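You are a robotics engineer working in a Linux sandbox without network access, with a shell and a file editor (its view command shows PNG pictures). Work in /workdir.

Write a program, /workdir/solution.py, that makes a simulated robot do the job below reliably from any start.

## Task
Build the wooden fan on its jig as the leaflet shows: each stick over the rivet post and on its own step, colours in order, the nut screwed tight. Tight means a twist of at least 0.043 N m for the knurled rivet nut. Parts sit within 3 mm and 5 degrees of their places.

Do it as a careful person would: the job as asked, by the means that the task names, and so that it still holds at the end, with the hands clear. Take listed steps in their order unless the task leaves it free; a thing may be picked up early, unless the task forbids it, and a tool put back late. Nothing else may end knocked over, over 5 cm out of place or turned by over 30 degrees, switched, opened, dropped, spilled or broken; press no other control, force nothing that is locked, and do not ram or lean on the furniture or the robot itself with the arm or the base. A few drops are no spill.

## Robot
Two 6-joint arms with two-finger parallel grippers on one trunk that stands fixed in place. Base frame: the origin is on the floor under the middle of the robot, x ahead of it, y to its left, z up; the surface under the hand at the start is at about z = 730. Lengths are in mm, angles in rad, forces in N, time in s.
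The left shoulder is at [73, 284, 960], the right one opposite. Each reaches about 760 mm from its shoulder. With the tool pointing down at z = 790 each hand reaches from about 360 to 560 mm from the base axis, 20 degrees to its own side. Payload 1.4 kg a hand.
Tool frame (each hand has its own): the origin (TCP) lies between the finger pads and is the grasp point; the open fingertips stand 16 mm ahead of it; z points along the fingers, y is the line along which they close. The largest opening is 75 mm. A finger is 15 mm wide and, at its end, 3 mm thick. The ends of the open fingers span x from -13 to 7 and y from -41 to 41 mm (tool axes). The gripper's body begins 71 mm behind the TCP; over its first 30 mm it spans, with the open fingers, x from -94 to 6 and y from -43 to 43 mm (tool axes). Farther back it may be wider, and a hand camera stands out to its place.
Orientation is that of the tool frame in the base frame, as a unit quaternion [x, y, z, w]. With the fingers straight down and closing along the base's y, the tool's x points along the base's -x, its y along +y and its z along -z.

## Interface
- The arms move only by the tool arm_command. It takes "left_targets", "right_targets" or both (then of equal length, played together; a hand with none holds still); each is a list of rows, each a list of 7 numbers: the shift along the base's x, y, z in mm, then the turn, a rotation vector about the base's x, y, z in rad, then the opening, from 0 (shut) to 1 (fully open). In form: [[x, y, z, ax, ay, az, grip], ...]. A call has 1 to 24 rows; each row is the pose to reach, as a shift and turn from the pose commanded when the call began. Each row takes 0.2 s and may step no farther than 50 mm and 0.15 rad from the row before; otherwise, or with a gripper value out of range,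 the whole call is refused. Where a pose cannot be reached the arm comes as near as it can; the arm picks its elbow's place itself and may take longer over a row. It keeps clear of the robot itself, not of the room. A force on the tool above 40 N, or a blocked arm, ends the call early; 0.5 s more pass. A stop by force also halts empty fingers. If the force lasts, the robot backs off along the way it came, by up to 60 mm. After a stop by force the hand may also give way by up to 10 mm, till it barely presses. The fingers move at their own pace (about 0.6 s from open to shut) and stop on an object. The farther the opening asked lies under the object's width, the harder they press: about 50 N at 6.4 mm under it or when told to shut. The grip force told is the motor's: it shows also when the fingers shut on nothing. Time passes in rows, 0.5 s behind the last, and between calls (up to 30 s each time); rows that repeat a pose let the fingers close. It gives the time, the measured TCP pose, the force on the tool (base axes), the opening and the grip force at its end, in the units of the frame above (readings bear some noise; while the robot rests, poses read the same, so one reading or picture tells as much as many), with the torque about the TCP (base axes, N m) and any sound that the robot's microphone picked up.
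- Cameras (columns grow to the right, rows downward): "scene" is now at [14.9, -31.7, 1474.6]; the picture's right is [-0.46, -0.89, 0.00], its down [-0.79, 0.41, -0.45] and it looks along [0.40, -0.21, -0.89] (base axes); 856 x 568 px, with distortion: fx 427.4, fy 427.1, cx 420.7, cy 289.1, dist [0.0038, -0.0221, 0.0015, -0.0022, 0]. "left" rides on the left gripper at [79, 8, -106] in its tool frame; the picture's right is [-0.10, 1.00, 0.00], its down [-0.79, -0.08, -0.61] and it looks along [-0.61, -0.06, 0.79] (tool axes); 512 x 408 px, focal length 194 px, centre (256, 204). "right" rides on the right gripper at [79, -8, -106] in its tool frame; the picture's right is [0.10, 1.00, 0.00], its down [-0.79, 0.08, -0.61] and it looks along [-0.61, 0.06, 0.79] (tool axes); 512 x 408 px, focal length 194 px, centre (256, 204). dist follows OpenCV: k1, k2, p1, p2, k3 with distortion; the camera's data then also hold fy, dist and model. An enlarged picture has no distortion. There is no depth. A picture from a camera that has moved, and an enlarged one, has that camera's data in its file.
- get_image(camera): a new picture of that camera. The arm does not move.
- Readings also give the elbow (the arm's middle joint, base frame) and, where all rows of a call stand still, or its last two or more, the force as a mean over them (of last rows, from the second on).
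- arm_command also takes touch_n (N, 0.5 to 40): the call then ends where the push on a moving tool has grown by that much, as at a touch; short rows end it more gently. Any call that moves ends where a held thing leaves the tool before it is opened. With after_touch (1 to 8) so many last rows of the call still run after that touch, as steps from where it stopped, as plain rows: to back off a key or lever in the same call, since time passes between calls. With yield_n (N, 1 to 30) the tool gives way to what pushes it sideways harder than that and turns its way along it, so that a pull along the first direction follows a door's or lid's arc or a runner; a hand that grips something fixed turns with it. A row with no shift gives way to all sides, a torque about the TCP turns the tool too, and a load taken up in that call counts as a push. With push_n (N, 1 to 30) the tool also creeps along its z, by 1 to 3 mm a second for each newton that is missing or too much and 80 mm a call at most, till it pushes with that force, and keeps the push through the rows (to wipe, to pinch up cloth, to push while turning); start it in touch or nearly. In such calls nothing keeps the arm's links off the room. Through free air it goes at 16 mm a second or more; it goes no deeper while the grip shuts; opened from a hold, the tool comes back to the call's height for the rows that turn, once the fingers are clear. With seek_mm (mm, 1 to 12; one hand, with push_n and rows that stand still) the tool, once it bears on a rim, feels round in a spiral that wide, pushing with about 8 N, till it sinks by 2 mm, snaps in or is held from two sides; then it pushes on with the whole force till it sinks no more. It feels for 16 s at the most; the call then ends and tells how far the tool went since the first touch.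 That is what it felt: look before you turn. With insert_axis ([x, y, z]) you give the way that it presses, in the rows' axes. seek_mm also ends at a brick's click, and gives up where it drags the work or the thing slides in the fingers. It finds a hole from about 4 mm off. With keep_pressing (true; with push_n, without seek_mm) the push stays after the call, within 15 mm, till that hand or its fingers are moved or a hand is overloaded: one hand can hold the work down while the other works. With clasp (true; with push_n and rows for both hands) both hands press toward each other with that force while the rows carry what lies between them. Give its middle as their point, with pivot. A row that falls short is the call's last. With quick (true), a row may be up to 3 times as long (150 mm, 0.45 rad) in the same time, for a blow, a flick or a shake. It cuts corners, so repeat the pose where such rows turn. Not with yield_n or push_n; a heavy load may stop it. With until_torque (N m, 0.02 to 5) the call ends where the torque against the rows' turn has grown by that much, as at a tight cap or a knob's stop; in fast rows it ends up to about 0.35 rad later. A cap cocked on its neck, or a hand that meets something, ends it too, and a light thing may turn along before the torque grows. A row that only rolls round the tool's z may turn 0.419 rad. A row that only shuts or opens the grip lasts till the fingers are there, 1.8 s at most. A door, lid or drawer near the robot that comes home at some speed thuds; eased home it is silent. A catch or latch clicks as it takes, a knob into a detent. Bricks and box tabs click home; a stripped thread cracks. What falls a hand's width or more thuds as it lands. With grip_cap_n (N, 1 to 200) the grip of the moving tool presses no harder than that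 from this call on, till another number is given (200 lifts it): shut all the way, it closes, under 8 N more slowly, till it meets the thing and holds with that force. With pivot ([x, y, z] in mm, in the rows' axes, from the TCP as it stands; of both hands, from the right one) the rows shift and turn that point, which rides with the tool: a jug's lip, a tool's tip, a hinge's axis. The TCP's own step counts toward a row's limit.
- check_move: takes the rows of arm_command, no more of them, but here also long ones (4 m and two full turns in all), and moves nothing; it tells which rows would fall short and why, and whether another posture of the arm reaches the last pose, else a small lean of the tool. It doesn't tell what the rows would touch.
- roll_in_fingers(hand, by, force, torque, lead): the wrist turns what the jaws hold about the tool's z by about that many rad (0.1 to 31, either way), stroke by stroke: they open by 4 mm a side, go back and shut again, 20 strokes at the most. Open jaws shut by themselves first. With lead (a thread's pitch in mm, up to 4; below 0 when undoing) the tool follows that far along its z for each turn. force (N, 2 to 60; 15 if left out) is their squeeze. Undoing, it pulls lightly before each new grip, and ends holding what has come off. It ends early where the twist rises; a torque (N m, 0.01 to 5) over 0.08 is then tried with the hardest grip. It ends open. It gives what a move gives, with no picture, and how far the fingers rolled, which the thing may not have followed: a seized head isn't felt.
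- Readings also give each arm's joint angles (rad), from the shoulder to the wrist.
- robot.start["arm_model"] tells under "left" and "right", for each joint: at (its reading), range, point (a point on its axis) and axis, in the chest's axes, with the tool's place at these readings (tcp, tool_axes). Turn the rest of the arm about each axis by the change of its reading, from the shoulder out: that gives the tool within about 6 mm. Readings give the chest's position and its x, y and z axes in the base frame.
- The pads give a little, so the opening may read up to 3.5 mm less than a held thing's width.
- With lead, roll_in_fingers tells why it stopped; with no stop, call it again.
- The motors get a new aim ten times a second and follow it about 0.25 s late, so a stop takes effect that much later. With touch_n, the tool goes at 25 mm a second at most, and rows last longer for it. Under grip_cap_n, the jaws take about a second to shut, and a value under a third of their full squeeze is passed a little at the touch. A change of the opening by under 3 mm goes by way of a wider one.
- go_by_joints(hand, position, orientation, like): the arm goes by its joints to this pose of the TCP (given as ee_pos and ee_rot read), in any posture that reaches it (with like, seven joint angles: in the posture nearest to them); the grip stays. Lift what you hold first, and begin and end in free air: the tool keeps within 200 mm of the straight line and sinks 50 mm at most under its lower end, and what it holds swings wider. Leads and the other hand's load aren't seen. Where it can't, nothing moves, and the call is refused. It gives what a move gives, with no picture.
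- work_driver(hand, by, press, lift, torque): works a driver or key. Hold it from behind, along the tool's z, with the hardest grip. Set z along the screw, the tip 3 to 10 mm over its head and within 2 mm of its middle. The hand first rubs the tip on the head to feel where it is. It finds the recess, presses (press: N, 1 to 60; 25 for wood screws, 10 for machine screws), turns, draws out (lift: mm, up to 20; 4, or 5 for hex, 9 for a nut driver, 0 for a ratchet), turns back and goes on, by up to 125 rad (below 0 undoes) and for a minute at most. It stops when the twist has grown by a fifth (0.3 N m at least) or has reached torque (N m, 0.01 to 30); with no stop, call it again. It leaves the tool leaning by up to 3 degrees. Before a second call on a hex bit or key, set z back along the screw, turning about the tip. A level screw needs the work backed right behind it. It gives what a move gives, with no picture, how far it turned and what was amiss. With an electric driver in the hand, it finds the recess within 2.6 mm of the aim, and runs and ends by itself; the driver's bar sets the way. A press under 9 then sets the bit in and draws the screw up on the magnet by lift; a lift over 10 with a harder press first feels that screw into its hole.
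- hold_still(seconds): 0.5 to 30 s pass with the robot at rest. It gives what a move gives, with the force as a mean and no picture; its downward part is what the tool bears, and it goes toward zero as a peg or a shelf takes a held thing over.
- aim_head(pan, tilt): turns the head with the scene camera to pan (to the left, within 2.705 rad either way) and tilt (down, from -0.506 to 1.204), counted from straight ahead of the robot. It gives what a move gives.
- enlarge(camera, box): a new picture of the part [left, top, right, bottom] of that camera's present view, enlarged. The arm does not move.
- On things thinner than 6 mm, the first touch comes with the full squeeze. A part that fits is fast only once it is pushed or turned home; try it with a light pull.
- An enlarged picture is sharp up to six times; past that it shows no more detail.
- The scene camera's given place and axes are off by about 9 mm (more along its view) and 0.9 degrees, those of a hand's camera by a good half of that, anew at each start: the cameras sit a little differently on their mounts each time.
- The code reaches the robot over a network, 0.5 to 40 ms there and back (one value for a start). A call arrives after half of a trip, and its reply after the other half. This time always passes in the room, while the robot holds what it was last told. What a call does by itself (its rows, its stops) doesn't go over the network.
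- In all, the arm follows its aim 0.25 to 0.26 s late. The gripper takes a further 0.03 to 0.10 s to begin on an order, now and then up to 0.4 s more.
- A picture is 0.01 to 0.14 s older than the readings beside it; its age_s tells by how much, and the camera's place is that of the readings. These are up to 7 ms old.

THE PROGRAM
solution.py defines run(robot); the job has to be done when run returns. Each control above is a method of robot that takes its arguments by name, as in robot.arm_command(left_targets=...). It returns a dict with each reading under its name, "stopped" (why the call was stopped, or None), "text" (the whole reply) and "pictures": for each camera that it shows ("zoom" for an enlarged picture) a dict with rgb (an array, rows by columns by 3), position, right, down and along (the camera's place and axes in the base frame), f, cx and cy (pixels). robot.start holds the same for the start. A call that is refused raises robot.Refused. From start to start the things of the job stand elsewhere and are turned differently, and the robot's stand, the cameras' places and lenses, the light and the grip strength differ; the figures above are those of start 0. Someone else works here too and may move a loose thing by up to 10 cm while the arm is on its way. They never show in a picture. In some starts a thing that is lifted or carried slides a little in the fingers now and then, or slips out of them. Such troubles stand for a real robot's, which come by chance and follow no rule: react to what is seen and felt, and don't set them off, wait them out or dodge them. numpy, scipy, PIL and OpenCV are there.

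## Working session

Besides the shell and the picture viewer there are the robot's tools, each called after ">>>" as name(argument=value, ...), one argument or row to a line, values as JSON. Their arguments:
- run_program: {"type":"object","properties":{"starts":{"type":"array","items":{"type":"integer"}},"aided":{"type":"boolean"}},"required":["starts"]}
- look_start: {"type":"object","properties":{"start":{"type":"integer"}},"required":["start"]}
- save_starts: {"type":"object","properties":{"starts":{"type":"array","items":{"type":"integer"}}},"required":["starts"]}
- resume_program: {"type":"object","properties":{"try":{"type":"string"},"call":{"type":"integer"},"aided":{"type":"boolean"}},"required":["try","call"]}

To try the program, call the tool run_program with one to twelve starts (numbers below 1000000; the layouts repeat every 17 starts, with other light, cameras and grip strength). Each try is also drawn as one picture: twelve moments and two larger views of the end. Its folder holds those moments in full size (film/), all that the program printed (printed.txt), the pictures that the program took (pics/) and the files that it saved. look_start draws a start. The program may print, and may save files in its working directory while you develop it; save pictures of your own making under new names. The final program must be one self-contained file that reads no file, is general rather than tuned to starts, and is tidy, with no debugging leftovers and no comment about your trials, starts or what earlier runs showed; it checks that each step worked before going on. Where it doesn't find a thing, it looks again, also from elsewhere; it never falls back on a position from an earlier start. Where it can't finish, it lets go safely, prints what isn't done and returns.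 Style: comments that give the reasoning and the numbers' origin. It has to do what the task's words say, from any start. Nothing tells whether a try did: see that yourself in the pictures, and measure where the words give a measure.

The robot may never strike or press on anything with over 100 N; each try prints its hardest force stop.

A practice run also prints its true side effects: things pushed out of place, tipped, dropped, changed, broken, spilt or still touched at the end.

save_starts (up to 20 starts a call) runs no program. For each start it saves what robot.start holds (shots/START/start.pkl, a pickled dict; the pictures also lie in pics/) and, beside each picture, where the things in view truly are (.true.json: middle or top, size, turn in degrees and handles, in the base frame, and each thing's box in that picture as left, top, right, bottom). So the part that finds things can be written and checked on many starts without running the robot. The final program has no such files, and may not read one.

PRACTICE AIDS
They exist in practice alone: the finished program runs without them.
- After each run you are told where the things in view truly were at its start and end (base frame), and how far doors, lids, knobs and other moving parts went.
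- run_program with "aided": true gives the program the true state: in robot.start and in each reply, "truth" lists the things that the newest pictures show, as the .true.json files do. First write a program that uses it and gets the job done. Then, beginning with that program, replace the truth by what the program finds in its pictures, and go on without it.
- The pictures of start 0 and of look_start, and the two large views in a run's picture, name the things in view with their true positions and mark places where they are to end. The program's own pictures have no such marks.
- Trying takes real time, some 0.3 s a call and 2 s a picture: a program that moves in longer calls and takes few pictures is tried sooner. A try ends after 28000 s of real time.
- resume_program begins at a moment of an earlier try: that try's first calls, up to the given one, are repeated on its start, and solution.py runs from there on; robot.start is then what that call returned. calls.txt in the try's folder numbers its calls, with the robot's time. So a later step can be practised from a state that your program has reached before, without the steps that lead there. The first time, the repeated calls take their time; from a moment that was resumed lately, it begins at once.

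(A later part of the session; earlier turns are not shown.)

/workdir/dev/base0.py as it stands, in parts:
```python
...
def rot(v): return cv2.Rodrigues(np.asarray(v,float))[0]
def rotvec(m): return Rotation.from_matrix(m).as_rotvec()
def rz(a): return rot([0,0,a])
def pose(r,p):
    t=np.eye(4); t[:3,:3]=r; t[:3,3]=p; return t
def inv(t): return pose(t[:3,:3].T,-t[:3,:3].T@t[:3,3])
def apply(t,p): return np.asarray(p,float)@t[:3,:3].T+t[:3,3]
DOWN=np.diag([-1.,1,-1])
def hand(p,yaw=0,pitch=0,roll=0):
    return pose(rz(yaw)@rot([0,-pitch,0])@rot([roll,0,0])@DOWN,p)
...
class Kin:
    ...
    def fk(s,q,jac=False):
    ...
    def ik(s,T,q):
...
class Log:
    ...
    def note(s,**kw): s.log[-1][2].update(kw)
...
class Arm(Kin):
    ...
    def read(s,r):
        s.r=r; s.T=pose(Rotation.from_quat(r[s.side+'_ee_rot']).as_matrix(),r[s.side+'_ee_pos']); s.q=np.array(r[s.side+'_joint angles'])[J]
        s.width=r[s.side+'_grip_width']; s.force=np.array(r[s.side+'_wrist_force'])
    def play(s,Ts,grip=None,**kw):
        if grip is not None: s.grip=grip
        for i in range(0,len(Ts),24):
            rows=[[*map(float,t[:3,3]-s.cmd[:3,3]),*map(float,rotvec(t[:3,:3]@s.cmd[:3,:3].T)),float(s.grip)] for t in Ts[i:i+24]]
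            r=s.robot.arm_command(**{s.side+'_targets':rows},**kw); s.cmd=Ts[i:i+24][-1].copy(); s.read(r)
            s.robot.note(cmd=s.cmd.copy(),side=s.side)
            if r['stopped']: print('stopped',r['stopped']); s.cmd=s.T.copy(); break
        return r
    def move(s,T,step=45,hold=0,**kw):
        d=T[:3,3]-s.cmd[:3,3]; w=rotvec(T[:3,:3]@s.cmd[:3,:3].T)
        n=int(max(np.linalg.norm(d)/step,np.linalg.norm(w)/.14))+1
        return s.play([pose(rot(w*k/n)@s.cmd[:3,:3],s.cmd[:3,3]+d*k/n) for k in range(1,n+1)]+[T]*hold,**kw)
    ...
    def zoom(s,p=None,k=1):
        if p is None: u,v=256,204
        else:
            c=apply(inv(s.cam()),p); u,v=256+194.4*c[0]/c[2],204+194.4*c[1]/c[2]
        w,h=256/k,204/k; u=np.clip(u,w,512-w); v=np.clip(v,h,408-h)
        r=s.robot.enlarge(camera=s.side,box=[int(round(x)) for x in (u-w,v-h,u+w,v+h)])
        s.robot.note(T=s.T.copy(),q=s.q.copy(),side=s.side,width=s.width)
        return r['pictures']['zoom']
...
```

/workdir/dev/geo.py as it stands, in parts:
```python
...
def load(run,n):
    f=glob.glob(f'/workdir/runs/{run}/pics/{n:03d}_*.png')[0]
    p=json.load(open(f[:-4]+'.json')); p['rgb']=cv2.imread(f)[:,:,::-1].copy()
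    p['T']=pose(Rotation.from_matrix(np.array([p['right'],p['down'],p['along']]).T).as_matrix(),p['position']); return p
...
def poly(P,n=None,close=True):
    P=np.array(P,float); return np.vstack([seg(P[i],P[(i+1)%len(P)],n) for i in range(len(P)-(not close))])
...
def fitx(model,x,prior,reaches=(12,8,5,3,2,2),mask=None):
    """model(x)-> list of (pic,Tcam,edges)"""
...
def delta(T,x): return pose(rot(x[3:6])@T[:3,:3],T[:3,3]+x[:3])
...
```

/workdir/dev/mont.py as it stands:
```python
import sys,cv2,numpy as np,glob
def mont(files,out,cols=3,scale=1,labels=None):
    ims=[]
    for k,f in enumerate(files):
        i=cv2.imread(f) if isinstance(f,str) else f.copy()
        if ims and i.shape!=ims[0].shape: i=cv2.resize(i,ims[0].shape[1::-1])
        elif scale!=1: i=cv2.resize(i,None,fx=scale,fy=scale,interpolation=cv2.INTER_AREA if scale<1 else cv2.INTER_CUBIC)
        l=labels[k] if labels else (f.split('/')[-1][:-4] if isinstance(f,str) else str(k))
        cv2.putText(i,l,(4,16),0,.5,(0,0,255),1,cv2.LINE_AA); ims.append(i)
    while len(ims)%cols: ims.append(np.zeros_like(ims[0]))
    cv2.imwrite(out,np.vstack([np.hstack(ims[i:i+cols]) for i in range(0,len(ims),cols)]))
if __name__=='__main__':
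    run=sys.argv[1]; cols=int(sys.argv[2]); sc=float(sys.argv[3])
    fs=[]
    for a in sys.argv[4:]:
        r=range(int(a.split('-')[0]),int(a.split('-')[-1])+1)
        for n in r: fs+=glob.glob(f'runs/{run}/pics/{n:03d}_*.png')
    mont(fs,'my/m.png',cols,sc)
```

```bash
cd /workdir
cat > dev/plot.py <<'EOF'
import numpy as np,cv2
COL=[(200,0,0),(0,140,0),(0,0,220),(0,150,200),(180,0,180),(100,100,100),(0,0,0)]
def plot(series,title='',w=380,h=250,line=True):
    im=np.full((h,w,3),255,np.uint8)
    X=np.concatenate([np.asarray(s[0],float) for s in series]); Y=np.concatenate([np.asarray(s[1],float) for s in series])
    x0,x1,y0,y1=np.nanmin(X),np.nanmax(X)+1e-9,np.nanmin(Y),np.nanmax(Y)+1e-9
    f=lambda x,y:(int(40+(x-x0)/(x1-x0)*(w-50)),int(h-20-(y-y0)/(y1-y0)*(h-40)))
    def ticks(a,b):
        s=10**np.floor(np.log10((b-a)/3)); s*=5 if (b-a)/s>20 else 2 if (b-a)/s>8 else 1
        return np.arange(np.ceil(a/s)*s,b,s)
    for t in ticks(y0,y1): cv2.line(im,f(x0,t),f(x1,t),(225,)*3); cv2.putText(im,f'{t:.4g}' if abs(t)>1e-9 else '0',(2,f(x0,t)[1]+3),0,.33,(0,0,0))
    for t in ticks(x0,x1): cv2.line(im,f(t,y0),f(t,y1),(225,)*3); cv2.putText(im,f'{t:.4g}' if abs(t)>1e-9 else '0',(f(t,y0)[0]-8,h-6),0,.33,(0,0,0))
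    for k,s in enumerate(series):
        P=[f(x,y) for x,y in zip(*s[:2]) if np.isfinite(y)]
        for p in P: cv2.circle(im,p,1,COL[k%7],-1)
        if line and len(P)>1: cv2.polylines(im,[np.array(P)],False,COL[k%7],1,cv2.LINE_AA)
    cv2.putText(im,title,(44,13),0,.45,(0,0,0)); return im
def grid(ims,cols,out='/workdir/my/m.png'):
    ims=list(ims)
    while len(ims)%cols: ims.append(np.full_like(ims[0],255))
    cv2.imwrite(out,np.vstack([np.hstack(ims[i:i+cols]) for i in range(0,len(ims),cols)]))
EOF
cat > dev/f1.py <<'EOF'
import sys; sys.path.insert(0,'dev')
from geo import *; from plot import *
def qest(K,r,side='right'):
    q=np.array(r[side+'_joint angles'])[J]; q0=q.copy(); T=pose(Rotation.from_quat(r[side+'_ee_rot']).as_matrix(),r[side+'_ee_pos'])
    t,j=K.fk(q,True); W=np.r_[[1/.1]*3,[1/.0007]*3]
    e=np.r_[T[:3,3]-t[:3,3],rotvec(T[:3,:3]@t[:3,:3].T)]
    return q+np.linalg.lstsq(np.vstack([j*W[:,None],np.eye(6)/.0006]),np.r_[e*W,np.zeros(6)],rcond=None)[0]
def tf(T,E): return np.c_[apply(T,E[:,:3]),E[:,3:]@T[:3,:3].T]
def jig():
    h=np.r_[4.3,7.9+2.2*np.arange(11)]; sock=poly([[-8.3,-8.3,0],[8.3,-8.3,0],[8.3,8.3,0],[-8.3,8.3,0]],8)
    return np.vstack([poly([[-27,-165,0],[183,-165,0],[183,165,0],[-27,165,0]],80),sock,sock]+[tf(pose(rz(np.radians((5.5-k)*12.5)),[0,0,0]),poly([[127.5,-9.5,h[k]],[146.5,-9.5,h[k]],[146.5,9.5,h[k]],[127.5,9.5,h[k]]],4)) for k in range(12)])
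def pnp(p,corr,wide):
    Jg=pose(np.eye(3),[317,-225,742]); E=jig(); T0=inv(Jg)@p['T']
    p['mask']=cv2.dilate(cv2.morphologyEx((p['rgb'].max(2)<62).astype(np.uint8),cv2.MORPH_OPEN,np.ones((7,7))),np.ones((7,7)))>0
    best=None
    for c in ([corr] if not wide else [[0,0,0,0,b,a] for a in (-.06,0,.06) for b in (-.05,0,.05)]):
        T1=delta(T0,np.array(c,float)); x,e,sd=fitx(lambda x:[(p,delta(T1,x),E)],np.zeros(6),[10]*3+[.05]*3,(20,14,10,6,4,3,2) if wide else (4,2,2))
        if best is None or e<best[0]: best=(e,delta(T1,x))
    T=best[1]; return np.r_[T[:3,3]-T0[:3,3],rotvec(T[:3,:3]@T0[:3,:3].T)],best[0]
if __name__=='__main__':
  S=[[] for _ in range(6)]; V=[[] for _ in range(6)]
  for st in (0,17,34,51):
    run=f'005_start{st}'; l=pickle.load(open(f'runs/{run}/log.pkl','rb')); K=Kin(l[0][2],'right')
    D=[(r['qc'],qest(K,r)) for n,a,r in l if 'qc' in r]; qc=np.array([d[0] for d in D]); q=np.array([d[1] for d in D]); q0=qc[31]
    for j in range(6): S[j].append(((qc[:,j]-q0[j])*1e3,(q[:,j]-q0[j])*1e3))
    fs=sorted(glob.glob(f'runs/{run}/pics/*zoom.png')); c=None; C=[]
    for f in fs:
        c,e=pnp(load(run,int(f.split('/')[-1][:3])),c,c is None); C.append(c)
    C=np.array(C); print(st,C.mean(0)*np.r_[1,1,1,[57.3]*3],e); C=(C-C.mean(0))*np.r_[1,1,1,[1e3]*3]
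    for j in range(6): V[j].append((np.arange(len(C)),C[:,j]))
  grid([plot(S[j],f'J{j+1} read vs cmd mrad',500,300) for j in range(6)]+[plot(V[j],f'true-read cam {j}',500,300) for j in range(6)],3)
EOF
time python3 dev/f1.py
```

```text
0 [-3.17 -0.38  6.13  0.01  2.09 -3.44] 0.12072739161849423
17 [ 0.34 -0.11  3.62  0.26  1.87 -4.11] 0.11472647445224082
34 [-1.02 -0.53  6.13  0.85  1.89 -3.19] 0.1057568648524879
51 [ 1.85  4.73  0.36  0.56  2.39 -4.03] 0.11670430632711357
real	0m5.520s
user	0m5.097s
sys	0m0.566s
```

View /workdir/my/m.png

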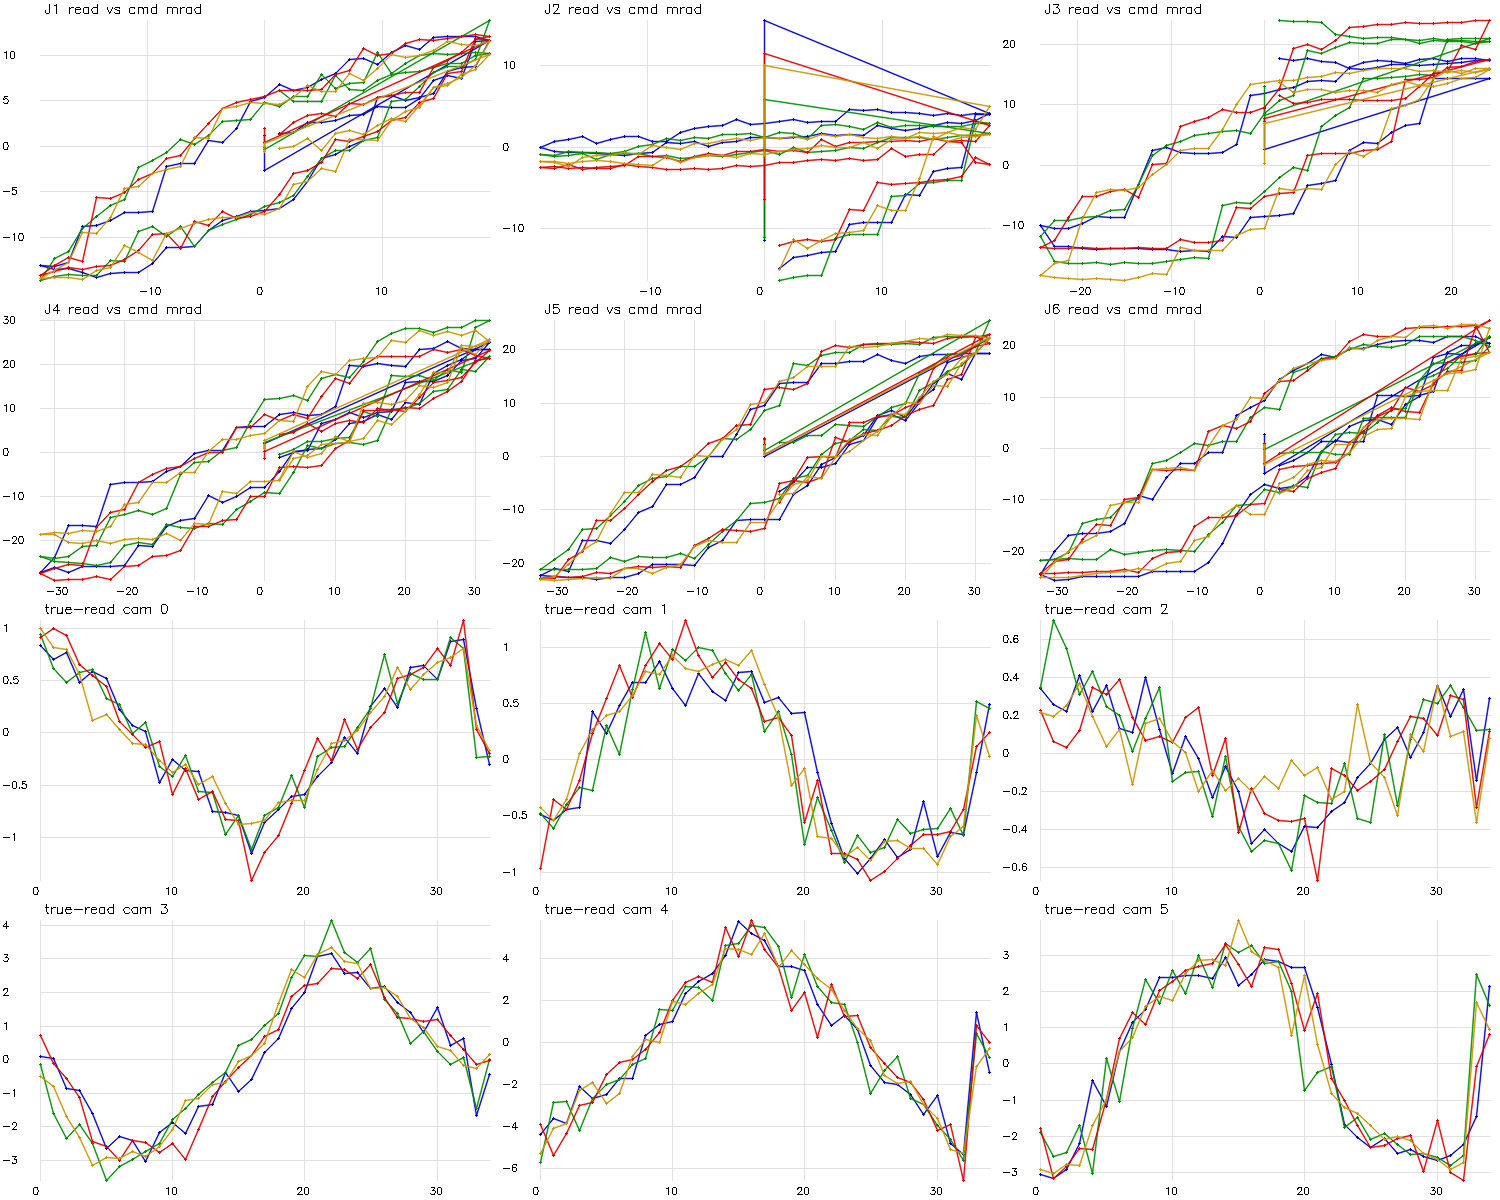

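```bash
cd /workdir
cat > dev/e3.py <<'EOF'
def main(robot):
    L=Arm(robot,'left'); A=Arm(robot,'right'); d=np.radians
    L.move(hand([270,330,960]))
    T0=hand([370,-225,815],.3)
    A.move(T0,hold=3); q0=A.ik(T0,A.q)
    rng=np.random.default_rng(0)
    dd=np.array([.0065,.019,.012,.008,.011,.010])
    def target():
        T=T0.copy(); T[:3,3]+=rng.uniform(-2,2,3); return T,A.ik(T,q0)
    def done(name,T,q):
        robot.note(mark=name,qc=q,Tc=T); A.zoom([400,-225,742],1.3)
    for name,amp,lo,n,hold in (('a',3,0,22,1),('b',4,1,12,1),('c',2.2,.6,11,2),('d',2.2,.6,6,2)):
        for rep in range(8):
            T,q=target()
            A.move(A.fk(q+rng.choice([-1,1],6)*dd*1.5)); A.move(T)
            seq=[A.fk(q+(-1)**j*dd*(amp+(lo-amp)*j/n)*[1,1,1,1,1,1]) for j in range(n) for _ in range(hold)]+[A.fk(q)]*2
            A.play(seq); done(name,T,q)
    for name,up,n in (('e',25,3),('f',25,10)):
        for rep in range(8):
            T,q=target()
            Tu=T.copy(); Tu[2,3]+=up; qu=A.ik(Tu,q); s=np.sign(q-qu); s[[0,4,5]]=1
            A.move(A.fk(qu-s*dd*2.5))
            A.play([A.fk(qu+(q-qu)*k/n+s*dd) for k in range(n+1)]+[A.fk(q+s*dd)]); done(name,T,q)
EOF
cat dev/base0.py dev/e3.py > solution.py
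cat > dev/f2.py <<'EOF'
from f1 import *
for st in (0,17):
    run=f'006_start{st}'; l=pickle.load(open(f'runs/{run}/log.pkl','rb')); K=Kin(l[0][2],'right')
    D=[r for n,a,r in l if 'mark' in r]; fs=sorted(glob.glob(f'runs/{run}/pics/*zoom.png')); c=None; out={}
    for r,f in zip(D,fs):
        p=load(run,int(f.split('/')[-1][:3])); c,e=pnp(p,c,c is None); T=delta(p['T'],c)
        Tm=K.fk(qest(K,r))
        if not out: hc=apply(inv(p['T'])@Tm,[35,0,13])
        out.setdefault(r['mark'],[]).append(np.r_[apply(T,hc)-apply(r['Tc'],[35,0,13]),apply(Tm,[35,0,13])-apply(r['Tc'],[35,0,13]),(qest(K,r)-r['qc'])*1e3])
    np.set_printoptions(precision=1)
    for k,v in out.items(): v=np.array(v); print(st,k,'true',v[:,:3].mean(0),'sd',v[:,:3].std(0).round(2).tolist(),'read',v[:,3:6].mean(0),v[:,3:6].std(0),'q',v[:,6:].mean(0),v[:,6:].std(0))
EOF
```

```text
(no output)
```

>>> run_program(
  starts=[0,17],
)

```text
start 0: the program crashed; ended at 7 s after 5 calls; force stops 0; side effects: none; picture: runs/006_start0/film.png
truly, at the start (base frame, mm): fan jig middle [395.0, -225.0, 755.0], turned -90.0 degrees; rivet post middle [223.0, -229.0, 756.0], turned 2.0 degrees; pearl washer middle [255.0, 130.0, 750.0], turned -90.0 degrees; pearl washer middle [272.0, -588.0, 750.0], turned -86.0 degrees; fan guard stick middle [443.0, -520.0, 750.0], turned -86.0 degrees; red fan stick middle [347.0, 74.0, 749.0], turned -90.0 degrees; orange fan stick middle [318.0, -529.0, 749.0], turned -86.0 degrees; yellow fan stick middle [473.0, 74.0, 749.0], turned -90.0 degrees; green fan stick middle [527.0, -513.0, 749.0], turned -86.0 degrees; blue fan stick middle [389.0, 74.0, 749.0], turned -90.0 degrees; blue fan stick middle [360.0, -526.0, 749.0], turned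 -86.0 degrees; green fan stick middle [515.0, 74.0, 749.0], turned -90.0 degrees; yellow fan stick middle [485.0, -517.0, 749.0], turned -86.0 degrees; orange fan stick middle [305.0, 74.0, 749.0], turned -90.0 degrees; red fan stick middle [401.0, -523.0, 749.0], turned -86.0 degrees; fan guard stick middle [431.0, 74.0, 750.0], turned -90.0 degrees
truly, at the end (base frame, mm): fan jig middle [435.0, -213.0, 755.0], turned -89.0 degrees; rivet post middle [223.0, -229.0, 756.0], turned 2.0 degrees; pearl washer middle [255.0, 130.0, 750.0], turned -90.0 degrees; pearl washer middle [272.0, -588.0, 750.0], turned -86.0 degrees; fan guard stick middle [443.0, -520.0, 750.0], turned -86.0 degrees; red fan stick middle [347.0, 74.0, 749.0], turned -90.0 degrees; orange fan stick middle [318.0, -529.0, 749.0], turned -86.0 degrees; yellow fan stick middle [473.0, 74.0, 749.0], turned -90.0 degrees; green fan stick middle [527.0, -513.0, 749.0], turned -86.0 degrees; blue fan stick middle [389.0, 74.0, 749.0], turned -90.0 degrees; blue fan stick middle [360.0, -526.0, 749.0], turned -86.0 degrees; green fan stick middle [515.0, 74.0, 749.0], turned -90.0 degrees; yellow fan stick middle [485.0, -517.0, 749.0], turned -86.0 degrees; orange fan stick middle [305.0, 74.0, 749.0], turned -90.0 degrees; red fan stick middle [401.0, -523.0, 749.0], turned -86.0 degrees; fan guard stick middle [431.0, 74.0, 750.0], turned -90.0 degrees
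Traceback (most recent call last):
  File "solution.py", line 83, in run
    try: main(robot)
         ~~~~^^^^^^^
  File "solution.py", line 101, in main
    A.play(seq); done(name,T,q)
    ~~~~~~^^^^^
  File "solution.py", line 61, in play
    r=s.robot.arm_command(**{s.side+'_targets':rows},**kw); s.cmd=Ts[i:i+24][-1].copy(); s.read(r)
  File "solution.py", line 45, in f
    r=getattr(s.r,n)(**kw)
Refused: row 2 steps farther than a row can; nothing moved

start 17: the program crashed; ended at 6 s after 5 calls; force stops 0; side effects: none; picture: runs/006_start17/film.png
truly, at the start (base frame, mm): fan jig middle [395.0, -225.0, 755.0], turned -90.0 degrees; rivet post middle [223.0, -229.0, 756.0], turned 2.0 degrees; pearl washer middle [255.0, 130.0, 750.0], turned -90.0 degrees; pearl washer middle [272.0, -588.0, 750.0], turned -86.0 degrees; fan guard stick middle [443.0, -520.0, 750.0], turned -86.0 degrees; red fan stick middle [347.0, 74.0, 749.0], turned -90.0 degrees; orange fan stick middle [318.0, -529.0, 749.0], turned -86.0 degrees; yellow fan stick middle [473.0, 74.0, 749.0], turned -90.0 degrees; green fan stick middle [527.0, -513.0, 749.0], turned -86.0 degrees; blue fan stick middle [389.0, 74.0, 749.0], turned -90.0 degrees; blue fan stick middle [360.0, -526.0, 749.0], turned -86.0 degrees; green fan stick middle [515.0, 74.0, 749.0], turned -90.0 degrees; yellow fan stick middle [485.0, -517.0, 749.0], turned -86.0 degrees; orange fan stick middle [305.0, 74.0, 749.0], turned -90.0 degrees; red fan stick middle [401.0, -523.0, 749.0], turned -86.0 degrees; fan guard stick middle [431.0, 74.0, 750.0], turned -90.0 degrees
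truly, at the end (base frame, mm): fan jig middle [439.0, -226.0, 755.0], turned -90.0 degrees; rivet post middle [223.0, -229.0, 756.0], turned 2.0 degrees; pearl washer middle [255.0, 130.0, 750.0], turned -90.0 degrees; pearl washer middle [272.0, -588.0, 750.0], turned -86.0 degrees; fan guard stick middle [443.0, -520.0, 750.0], turned -86.0 degrees; red fan stick middle [347.0, 74.0, 749.0], turned -90.0 degrees; orange fan stick middle [318.0, -529.0, 749.0], turned -86.0 degrees; yellow fan stick middle [473.0, 74.0, 749.0], turned -90.0 degrees; green fan stick middle [527.0, -513.0, 749.0], turned -86.0 degrees; blue fan stick middle [389.0, 74.0, 749.0], turned -90.0 degrees; blue fan stick middle [360.0, -526.0, 749.0], turned -86.0 degrees; green fan stick middle [515.0, 74.0, 749.0], turned -90.0 degrees; yellow fan stick middle [485.0, -517.0, 749.0], turned -86.0 degrees; orange fan stick middle [305.0, 74.0, 749.0], turned -90.0 degrees; red fan stick middle [401.0, -523.0, 749.0], turned -86.0 degrees; fan guard stick middle [431.0, 74.0, 750.0], turned -90.0 degrees
Traceback (most recent call last):
  File "solution.py", line 83, in run
    try: main(robot)
         ~~~~^^^^^^^
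  File "solution.py", line 101, in main
    A.play(seq); done(name,T,q)
    ~~~~~~^^^^^
  File "solution.py", line 61, in play
    r=s.robot.arm_command(**{s.side+'_targets':rows},**kw); s.cmd=Ts[i:i+24][-1].copy(); s.read(r)
  File "solution.py", line 45, in f
    r=getattr(s.r,n)(**kw)
Refused: row 2 steps farther than a row can; nothing moved
```

```bash
cd /workdir; python3 dev/f2.py
```

```text
(no output)
```

```bash
cd /workdir
sed -i 's/\*\[1,1,1,1,1,1\]/*np.array([1,1,-1,-1,1,1])/; s/(.b.,4,1,12,1)/("b",3.2,1,12,1)/; s/T0=hand(\[370,-225,815\],.3)/T0=hand([350,-225,835],.3)/' dev/e3.py
python3 - <<'EOF'
s=open('/workdir/dev/base0.py').read()
s=s.replace("""            r=s.robot.arm_command(""","""            R_=np.array([[0]*7]+rows); dR=np.diff(R_,axis=0)
            if np.linalg.norm(dR[:,:3],axis=1).max()>49.5 or np.linalg.norm(dR[:,3:6],axis=1).max()>.148: kw=dict(kw,quick=True)
            r=s.robot.arm_command(""")
open('/workdir/dev/base0.py','w').write(s)
EOF
cat dev/base0.py dev/e3.py > solution.py; sed -i 's/006_/007_/' dev/f2.py
```

```text
(no output)
```

>>> run_program(
  starts=[0,17],
)

```text
start 0: the program ran to its end; ended at 242 s after 178 calls; force stops 0; side effects: none; picture: runs/007_start0/film.png
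truly, at the start (base frame, mm): fan jig middle [395.0, -225.0, 755.0], turned -90.0 degrees; rivet post middle [223.0, -229.0, 756.0], turned 2.0 degrees; pearl washer middle [255.0, 130.0, 750.0], turned -90.0 degrees; pearl washer middle [272.0, -588.0, 750.0], turned -86.0 degrees; fan guard stick middle [443.0, -520.0, 750.0], turned -86.0 degrees; red fan stick middle [347.0, 74.0, 749.0], turned -90.0 degrees; orange fan stick middle [318.0, -529.0, 749.0], turned -86.0 degrees; yellow fan stick middle [473.0, 74.0, 749.0], turned -90.0 degrees; green fan stick middle [527.0, -513.0, 749.0], turned -86.0 degrees; blue fan stick middle [389.0, 74.0, 749.0], turned -90.0 degrees; blue fan stick middle [360.0, -526.0, 749.0], turned -86.0 degrees; green fan stick middle [515.0, 74.0, 749.0], turned -90.0 degrees; yellow fan stick middle [485.0, -517.0, 749.0], turned -86.0 degrees; orange fan stick middle [305.0, 74.0, 749.0], turned -90.0 degrees; red fan stick middle [401.0, -523.0, 749.0], turned -86.0 degrees; fan guard stick middle [431.0, 74.0, 750.0], turned -90.0 degrees
truly, at the end (base frame, mm): fan jig middle [395.0, -225.0, 755.0], turned -90.0 degrees; rivet post middle [223.0, -229.0, 756.0], turned 2.0 degrees; pearl washer middle [255.0, 130.0, 750.0], turned -90.0 degrees; fan guard stick middle [443.0, -520.0, 750.0], turned -86.0 degrees; red fan stick middle [347.0, 74.0, 749.0], turned -90.0 degrees; orange fan stick middle [318.0, -529.0, 749.0], turned -86.0 degrees; yellow fan stick middle [473.0, 74.0, 749.0], turned -90.0 degrees; green fan stick middle [527.0, -513.0, 749.0], turned -86.0 degrees; blue fan stick middle [389.0, 74.0, 749.0], turned -90.0 degrees; blue fan stick middle [360.0, -526.0, 749.0], turned -86.0 degrees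; green fan stick middle [515.0, 74.0, 749.0], turned -90.0 degrees; yellow fan stick middle [485.0, -517.0, 749.0], turned -86.0 degrees; orange fan stick middle [305.0, 74.0, 749.0], turned -90.0 degrees; red fan stick middle [401.0, -523.0, 749.0], turned -86.0 degrees; fan guard stick middle [431.0, 74.0, 750.0], turned -90.0 degrees; knurled rivet nut middle [207.0, -411.0, 737.0], turned 161.0 degrees

start 17: the program ran to its end; ended at 244 s after 178 calls; force stops 0; side effects: none; picture: runs/007_start17/film.png
truly, at the start (base frame, mm): fan jig middle [395.0, -225.0, 755.0], turned -90.0 degrees; rivet post middle [223.0, -229.0, 756.0], turned 2.0 degrees; pearl washer middle [255.0, 130.0, 750.0], turned -90.0 degrees; pearl washer middle [272.0, -588.0, 750.0], turned -86.0 degrees; fan guard stick middle [443.0, -520.0, 750.0], turned -86.0 degrees; red fan stick middle [347.0, 74.0, 749.0], turned -90.0 degrees; orange fan stick middle [318.0, -529.0, 749.0], turned -86.0 degrees; yellow fan stick middle [473.0, 74.0, 749.0], turned -90.0 degrees; green fan stick middle [527.0, -513.0, 749.0], turned -86.0 degrees; blue fan stick middle [389.0, 74.0, 749.0], turned -90.0 degrees; blue fan stick middle [360.0, -526.0, 749.0], turned -86.0 degrees; green fan stick middle [515.0, 74.0, 749.0], turned -90.0 degrees; yellow fan stick middle [485.0, -517.0, 749.0], turned -86.0 degrees; orange fan stick middle [305.0, 74.0, 749.0], turned -90.0 degrees; red fan stick middle [401.0, -523.0, 749.0], turned -86.0 degrees; fan guard stick middle [431.0, 74.0, 750.0], turned -90.0 degrees
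truly, at the end (base frame, mm): fan jig middle [395.0, -225.0, 755.0], turned -90.0 degrees; rivet post middle [223.0, -229.0, 756.0], turned 2.0 degrees; pearl washer middle [255.0, 130.0, 750.0], turned -90.0 degrees; fan guard stick middle [443.0, -520.0, 750.0], turned -86.0 degrees; red fan stick middle [347.0, 74.0, 749.0], turned -90.0 degrees; orange fan stick middle [318.0, -529.0, 749.0], turned -86.0 degrees; yellow fan stick middle [473.0, 74.0, 749.0], turned -90.0 degrees; green fan stick middle [527.0, -513.0, 749.0], turned -86.0 degrees; blue fan stick middle [389.0, 74.0, 749.0], turned -90.0 degrees; blue fan stick middle [360.0, -526.0, 749.0], turned -86.0 degrees; green fan stick middle [515.0, 74.0, 749.0], turned -90.0 degrees; yellow fan stick middle [485.0, -517.0, 749.0], turned -86.0 degrees; orange fan stick middle [305.0, 74.0, 749.0], turned -90.0 degrees; red fan stick middle [401.0, -523.0, 749.0], turned -86.0 degrees; fan guard stick middle [431.0, 74.0, 750.0], turned -90.0 degrees; knurled rivet nut middle [207.0, -411.0, 737.0], turned 161.0 degrees
```

```bash
cd /workdir; python3 dev/f2.py
```

```text
0 a true [-8.3 -2.3  2.9] sd [1.06, 0.53, 0.55] read [-1.9 -0.3 -1.8] [1.  0.4 0.6] q [-0.1  3.9  4.8 -1.8 -0.9  0.4] [0.8 3.4 3.6 2.3 0.6 2. ]
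0 b true [-8.3 -2.5  2.5] sd [0.86, 0.33, 0.67] read [-2.1 -0.4 -2.1] [0.9 0.4 0.7] q [-0.3  4.8  5.3 -2.4 -1.1  0.7] [1.7 2.  3.  2.7 0.4 2.2]
0 c true [-7.  -2.7  2.8] sd [1.11, 0.69, 0.65] read [-0.7 -0.3 -1.9] [1.1 0.7 0.6] q [-0.6  5.9  1.7 -3.  -0.3 -0.4] [1.6 2.2 2.4 1.9 1.2 2.5]
0 d true [-7.8 -3.5  3. ] sd [1.57, 0.58, 0.92] read [-1.5 -1.  -1.6] [1.6 0.6 1. ] q [-2.5  1.4  6.9 -4.3 -0.9 -1.1] [2.2 3.7 6.2 2.8 0.8 1.6]
0 e true [-8.2 -4.5  4. ] sd [1.06, 0.99, 0.53] read [-1.9 -1.5 -1.3] [1.  0.9 0.5] q [-2.   1.1  6.6 -1.9  1.6 -2.2] [2.9 3.9 3.9 1.5 1.8 2.9]
0 f true [-7.6 -3.7  4.3] sd [0.59, 0.42, 0.73] read [-1.3 -0.7 -1. ] [0.6 0.4 0.7] q [-0.4  0.3  5.2 -2.4  1.5  0.6] [1.6 2.4 4.  4.7 1.3 1.3]
17 a true [-4.  -2.5  1.2] sd [0.77, 0.62, 0.56] read [-1.7 -0.5 -1.3] [0.7 0.4 0.5] q [-0.1  2.3  4.7 -1.5  0.7  1. ] [1.4 2.8 2.5 1.4 0.8 2.5]
17 b true [-3.8 -2.8  1. ] sd [1.13, 0.85, 0.85] read [-1.4 -0.7 -1.6] [1.2 0.6 0.8] q [-0.9  3.3  4.2 -2.1  0.1 -0.2] [1.1 2.8 4.5 1.6 0.3 1.6]
17 c true [-2.9 -2.8  1.7] sd [0.97, 1.33, 0.84] read [-0.6 -0.3 -0.8] [1.1 1.1 0.8] q [-0.3  1.   2.7 -2.2  0.3 -0.6] [3.4 3.7 4.4 2.9 0.6 4.2]
17 d true [-3.5 -3.3  1.6] sd [1.14, 0.59, 0.69] read [-1.2 -1.2 -0.9] [1.2 0.4 0.6] q [-2.7 -0.7  5.9 -2.8 -0.3 -2.2] [1.6 4.1 5.5 2.7 1.1 1. ]
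17 e true [-3.9 -3.7  2.1] sd [1.24, 1.11, 0.74] read [-1.5 -0.8 -1. ] [1.2 1.1 0.8] q [ 0.4  0.1  5.9 -2.3  3.1  0.6] [2.9 4.3 5.7 3.5 2.8 3.1]
17 f true [-3.5 -3.5  2.1] sd [0.49, 0.2, 0.54] read [-1.2 -0.6 -1.1] [0.5 0.2 0.6] q [ 0.2 -1.5  7.4 -5.2  2.7  1.6] [1.6 3.6 3.6 2.5 3.3 2.2]
```

```bash
cd /workdir
cat > dev/reach.py <<'EOF'
import sys; sys.path.insert(0,'/workdir/dev')
from geo import *
st=pickle.load(open('/workdir/shots/0/start.pkl','rb'))
def aik(T,side):
    # closed form: returns (azimuth, stretch, rel yaw J6, J5, J4)
    b=np.array([60,300. if side=='left' else -300.]); Wc=apply(T,[-44,0,-166.5]); az=np.arctan2(Wc[1]-b[1],Wc[0]-b[0])
    Rm=rz(-az)@T[:3,:3]; z=Rm[:,2]; tilt=np.arctan2(z[0],-z[2]); j5=np.arcsin(z[1])
    R0=rot([0,-tilt,0])@rot([j5,0,0])@DOWN; M=R0.T@Rm; j6=-np.arctan2(M[1,0],M[0,0])
    r=np.hypot(*(Wc[:2]-b))-20-74*np.sin(tilt); h=Wc[2]+74*np.cos(tilt)-960
    return np.hypot(r,h),j6
def ok(T,side,smax=503):
    s,j=aik(T,side); return 130<s<smax and abs(j)<1.93
def layout(s):
    th={}
    for c in ('scene','left','right'):
        for t in json.load(open(f'/workdir/shots/{s}/pics/000_{c}.true.json'))['things']: th[(t['name'],tuple(t['centre']))]=t
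    th=list(th.values()); jig=[t for t in th if t['name']=='fan jig'][0]; a=np.radians(jig['yaw']+90)
    Jg=pose(rz(a),np.r_[jig['centre'][:2],742]-rz(a)@[78,0,0])
    S=[]
    gs=sorted([t for t in th if 'guard' in t['name']],key=lambda t:-t['centre'][1])
    for g,cols in zip(gs,('orbGyg','obrGyg')):
        a=np.radians(g['yaw'])
        for k,c in enumerate(cols): S.append((c,pose(rz(a),np.r_[g['centre'][:2],750]+rz(a)@[-80.5,42*(k-3),0])))
    return Jg,S,th
def grip(S,p,r,rev=False,at=35):
    T=S@pose(np.eye(3),[at,0,0])@hand([0,0,0],np.pi*rev,p,r); return T@pose(np.eye(3),[0,0,-12])
def best(S,side,lift=(0,40),rev=False,ps=range(-10,41,5)):
    c=[(abs(r)*3+abs(p),p,r) for p in ps for r in range(-30,31,2) if all(ok(grip(pose(np.eye(3),[0,0,l])@S,np.radians(p),np.radians(r),rev),side) for l in lift)]
    return '%d/%d'%min(c)[1:] if c else '-'
if __name__=='__main__':
  for s in range(17):
    Jg,S,_=layout(s); print('==',s,Jg[:2,3],round(np.degrees(np.arctan2(Jg[1,0],Jg[0,0]))))
    P=[Jg@pose(rz(np.radians((5.5-k)*12.5)),[0,0,6+2.2*k]) for k in range(12)]
    print('  place L:',' '.join(best(p,'left',(0,60)) for p in P),'| R:',' '.join(best(p,'right',(0,60)) for p in P))
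    print('  pick  L:',' '.join(best(p,'left') for c,p in S[:6]),'| R:',' '.join(best(p,'right') for c,p in S[6:]),'| R from left rack rev:',' '.join(best(p,'right',rev=True) for c,p in S[:6]))
EOF
python3 dev/reach.py
```

```text
== 0 [ 317. -225.] 0
  place L: - - -5/-12 0/-16 5/-20 40/-10 40/-6 40/-2 40/0 40/0 35/0 35/0 | R: 0/0 0/0 0/0 0/0 0/0 0/0 0/0 0/0 0/0 0/0 0/0 0/0
  pick  L: 0/0 0/0 0/0 0/0 0/0 0/0 | R: 0/0 0/0 0/0 0/0 0/0 0/0 | R from left rack rev: 5/0 10/0 15/0 25/0 35/0 40/-6
== 1 [317. -75.] 0
  place L: -10/4 0/0 0/0 0/0 0/0 0/0 0/0 5/0 5/0 10/0 10/0 10/0 | R: 0/0 0/0 0/0 0/0 0/0 0/0 0/0 0/0 0/0 0/0 0/0 0/0
  pick  L: 0/0 0/0 0/0 0/0 0/0 0/0 | R: 0/0 0/0 0/0 0/0 0/0 0/0 | R from left rack rev: 40/0 40/-2 40/-14 - - -
== 2 [417. -25.] 0
  place L: 0/0 0/0 0/0 0/0 10/0 10/0 15/0 15/0 15/0 15/0 15/0 15/0 | R: 5/0 5/0 5/0 5/0 5/0 5/0 5/0 0/0 0/0 0/0 0/0 0/0
  pick  L: 0/0 0/0 0/0 0/0 0/0 0/10 | R: 0/0 0/0 0/0 0/0 0/0 0/8 | R from left rack rev: - - - - - -
== 3 [333.64 166.99] -89
  place L: 0/0 0/0 0/0 0/0 0/0 0/0 0/0 0/0 0/0 0/0 0/0 -10/-6 | R: 5/10 0/8 0/4 0/0 - - - - - - - -
  pick  L: 0/0 0/0 0/0 0/0 0/0 0/0 | R: 0/0 0/0 0/0 0/0 0/0 0/0 | R from left rack rev: - - - - - -
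== 4 [ 257.19 -132.56] -4
  place L: -10/22 0/0 0/0 0/0 0/0 5/0 10/0 10/0 10/0 15/0 15/0 15/0 | R: 0/0 0/0 0/0 0/0 0/0 0/0 0/0 0/0 0/0 0/0 0/0 0/0
  pick  L: 0/0 0/0 0/0 0/0 0/0 0/0 | R: 0/0 0/0 0/0 0/0 0/0 10/0 | R from left rack rev: 30/0 40/0 40/-8 40/-20 - -
== 5 [442.76  26.86] -8
  place L: 0/0 0/0 0/0 5/0 10/0 10/0 10/0 10/0 10/0 10/0 10/0 10/0 | R: 20/0 20/0 20/0 20/0 20/0 20/0 20/0 15/0 5/2 0/0 0/0 0/0
  pick  L: 0/0 0/0 0/0 0/0 0/0 0/6 | R: 0/0 0/0 0/0 0/0 0/0 -5/6 | R from left rack rev: - - - - - -
== 6 [443.2 -40.7] 85
  place L: - - - - - - -5/0 0/0 0/-2 5/-4 25/0 20/0 | R: 0/0 0/0 0/0 0/0 0/0 0/0 5/0 10/0 10/0 10/0 10/0 10/0
  pick  L: 0/0 0/0 0/0 0/0 0/0 0/10 | R: 0/0 0/0 0/0 0/0 0/0 0/6 | R from left rack rev: - - - - - -
== 7 [417. -25.] 0
  place L: 0/0 0/0 0/0 0/0 10/0 10/0 15/0 15/0 15/0 15/0 15/0 15/0 | R: 5/0 5/0 5/0 5/0 5/0 5/0 5/0 0/0 0/0 0/0 0/0 0/0
  pick  L: 0/0 0/0 0/0 0/0 0/0 0/10 | R: 0/0 0/0 0/0 0/0 0/0 5/8 | R from left rack rev: - - - - - -
== 8 [ 317. -125.] 0
  place L: -10/18 0/0 0/0 0/0 10/0 15/0 15/0 15/0 15/0 20/0 20/0 20/0 | R: 0/0 0/0 0/0 0/0 0/0 0/0 0/0 0/0 0/0 0/0 0/0 0/0
  pick  L: 0/0 0/0 0/0 0/0 0/0 0/0 | R: 0/0 0/0 0/0 0/0 0/0 0/0 | R from left rack rev: 30/0 30/0 40/0 40/-4 40/-16 -
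== 9 [417. -25.] 0
  place L: 0/0 0/0 0/0 0/0 10/0 10/0 15/0 15/0 15/0 15/0 15/0 15/0 | R: 5/0 5/0 5/0 5/0 5/0 5/0 5/0 0/0 0/0 0/0 0/0 0/0
  pick  L: 0/0 0/0 0/0 0/0 0/0 0/10 | R: 0/0 0/0 0/0 0/0 0/0 0/6 | R from left rack rev: - - - - - -
== 10 [ 417. -125.] 0
  place L: -10/0 0/-6 0/-10 10/-12 40/-2 40/0 35/0 30/0 30/0 30/0 30/0 30/0 | R: 0/0 0/0 0/0 0/0 0/0 0/0 0/0 0/0 0/0 0/0 0/0 0/0
  pick  L: 0/0 0/0 0/0 0/0 5/2 5/12 | R: 0/0 0/0 0/0 0/0 0/2 0/12 | R from left rack rev: 40/0 40/-10 40/-24 - - -
== 11 [ 270.43 -209.85] -6
  place L: - -5/0 0/-6 0/-10 0/-14 40/-2 35/0 35/0 30/0 30/0 30/0 30/0 | R: 0/0 0/0 0/0 0/0 0/0 0/0 0/0 0/0 0/0 0/0 0/0 0/0
  pick  L: 0/0 0/0 0/0 0/0 0/0 0/0 | R: 0/0 0/0 0/0 0/0 0/0 0/0 | R from left rack rev: 5/0 10/0 15/0 25/0 35/0 40/-6
== 12 [ 367. -125.] 0
  place L: -10/6 0/0 0/-2 0/-6 30/0 25/0 25/0 25/0 25/0 25/0 25/0 25/0 | R: 0/0 0/0 0/0 0/0 0/0 0/0 0/0 0/0 0/0 0/0 0/0 0/0
  pick  L: 0/0 0/0 0/0 0/0 0/0 5/0 | R: 0/0 0/0 0/0 0/0 0/0 5/0 | R from left rack rev: 35/0 40/0 40/-8 40/-22 - -
== 13 [ 420.01 -143.64] -1
  place L: -5/-4 0/-10 0/-14 10/-16 40/-6 40/-2 40/0 35/0 35/0 35/0 35/0 35/0 | R: 0/0 0/0 0/0 0/0 0/0 0/0 0/0 0/0 0/0 0/0 0/0 0/0
  pick  L: 0/0 0/0 0/0 0/0 0/0 5/0 | R: 0/0 0/0 0/0 0/0 0/0 0/4 | R from left rack rev: 35/0 40/0 40/-8 40/-22 - -
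== 14 [367. -75.] 0
  place L: -5/0 0/0 0/0 0/0 5/0 10/0 15/0 15/0 15/0 15/0 15/0 15/0 | R: 0/0 0/0 0/0 0/0 0/0 0/0 0/0 0/0 0/0 0/0 0/0 0/0
  pick  L: 0/0 0/0 0/0 0/0 0/0 0/0 | R: 0/0 0/0 0/0 0/0 0/0 0/4 | R from left rack rev: 40/-4 40/-16 - - - -
== 15 [ 367. -275.] 0
  place L: - - -5/-28 - 40/-28 40/-26 40/-26 40/-28 - - - - | R: 0/0 0/0 0/0 0/0 0/0 0/0 0/0 0/0 0/0 0/0 0/0 0/0
  pick  L: 0/0 0/0 0/0 0/0 5/0 30/0 | R: 0/0 0/0 0/0 5/0 20/0 35/0 | R from left rack rev: 0/0 5/0 15/0 25/0 35/0 40/-4
== 16 [319.7  -93.22] 12
  place L: - -10/8 0/0 0/0 0/0 0/0 5/0 10/0 10/0 10/0 10/0 10/0 | R: 0/0 0/0 0/0 0/0 0/0 0/0 0/0 0/0 0/0 0/0 0/0 0/0
  pick  L: 0/0 0/0 0/0 0/0 0/0 0/0 | R: 0/0 0/0 0/0 0/0 0/0 0/0 | R from left rack rev: 40/-4 40/-16 - - - -
```

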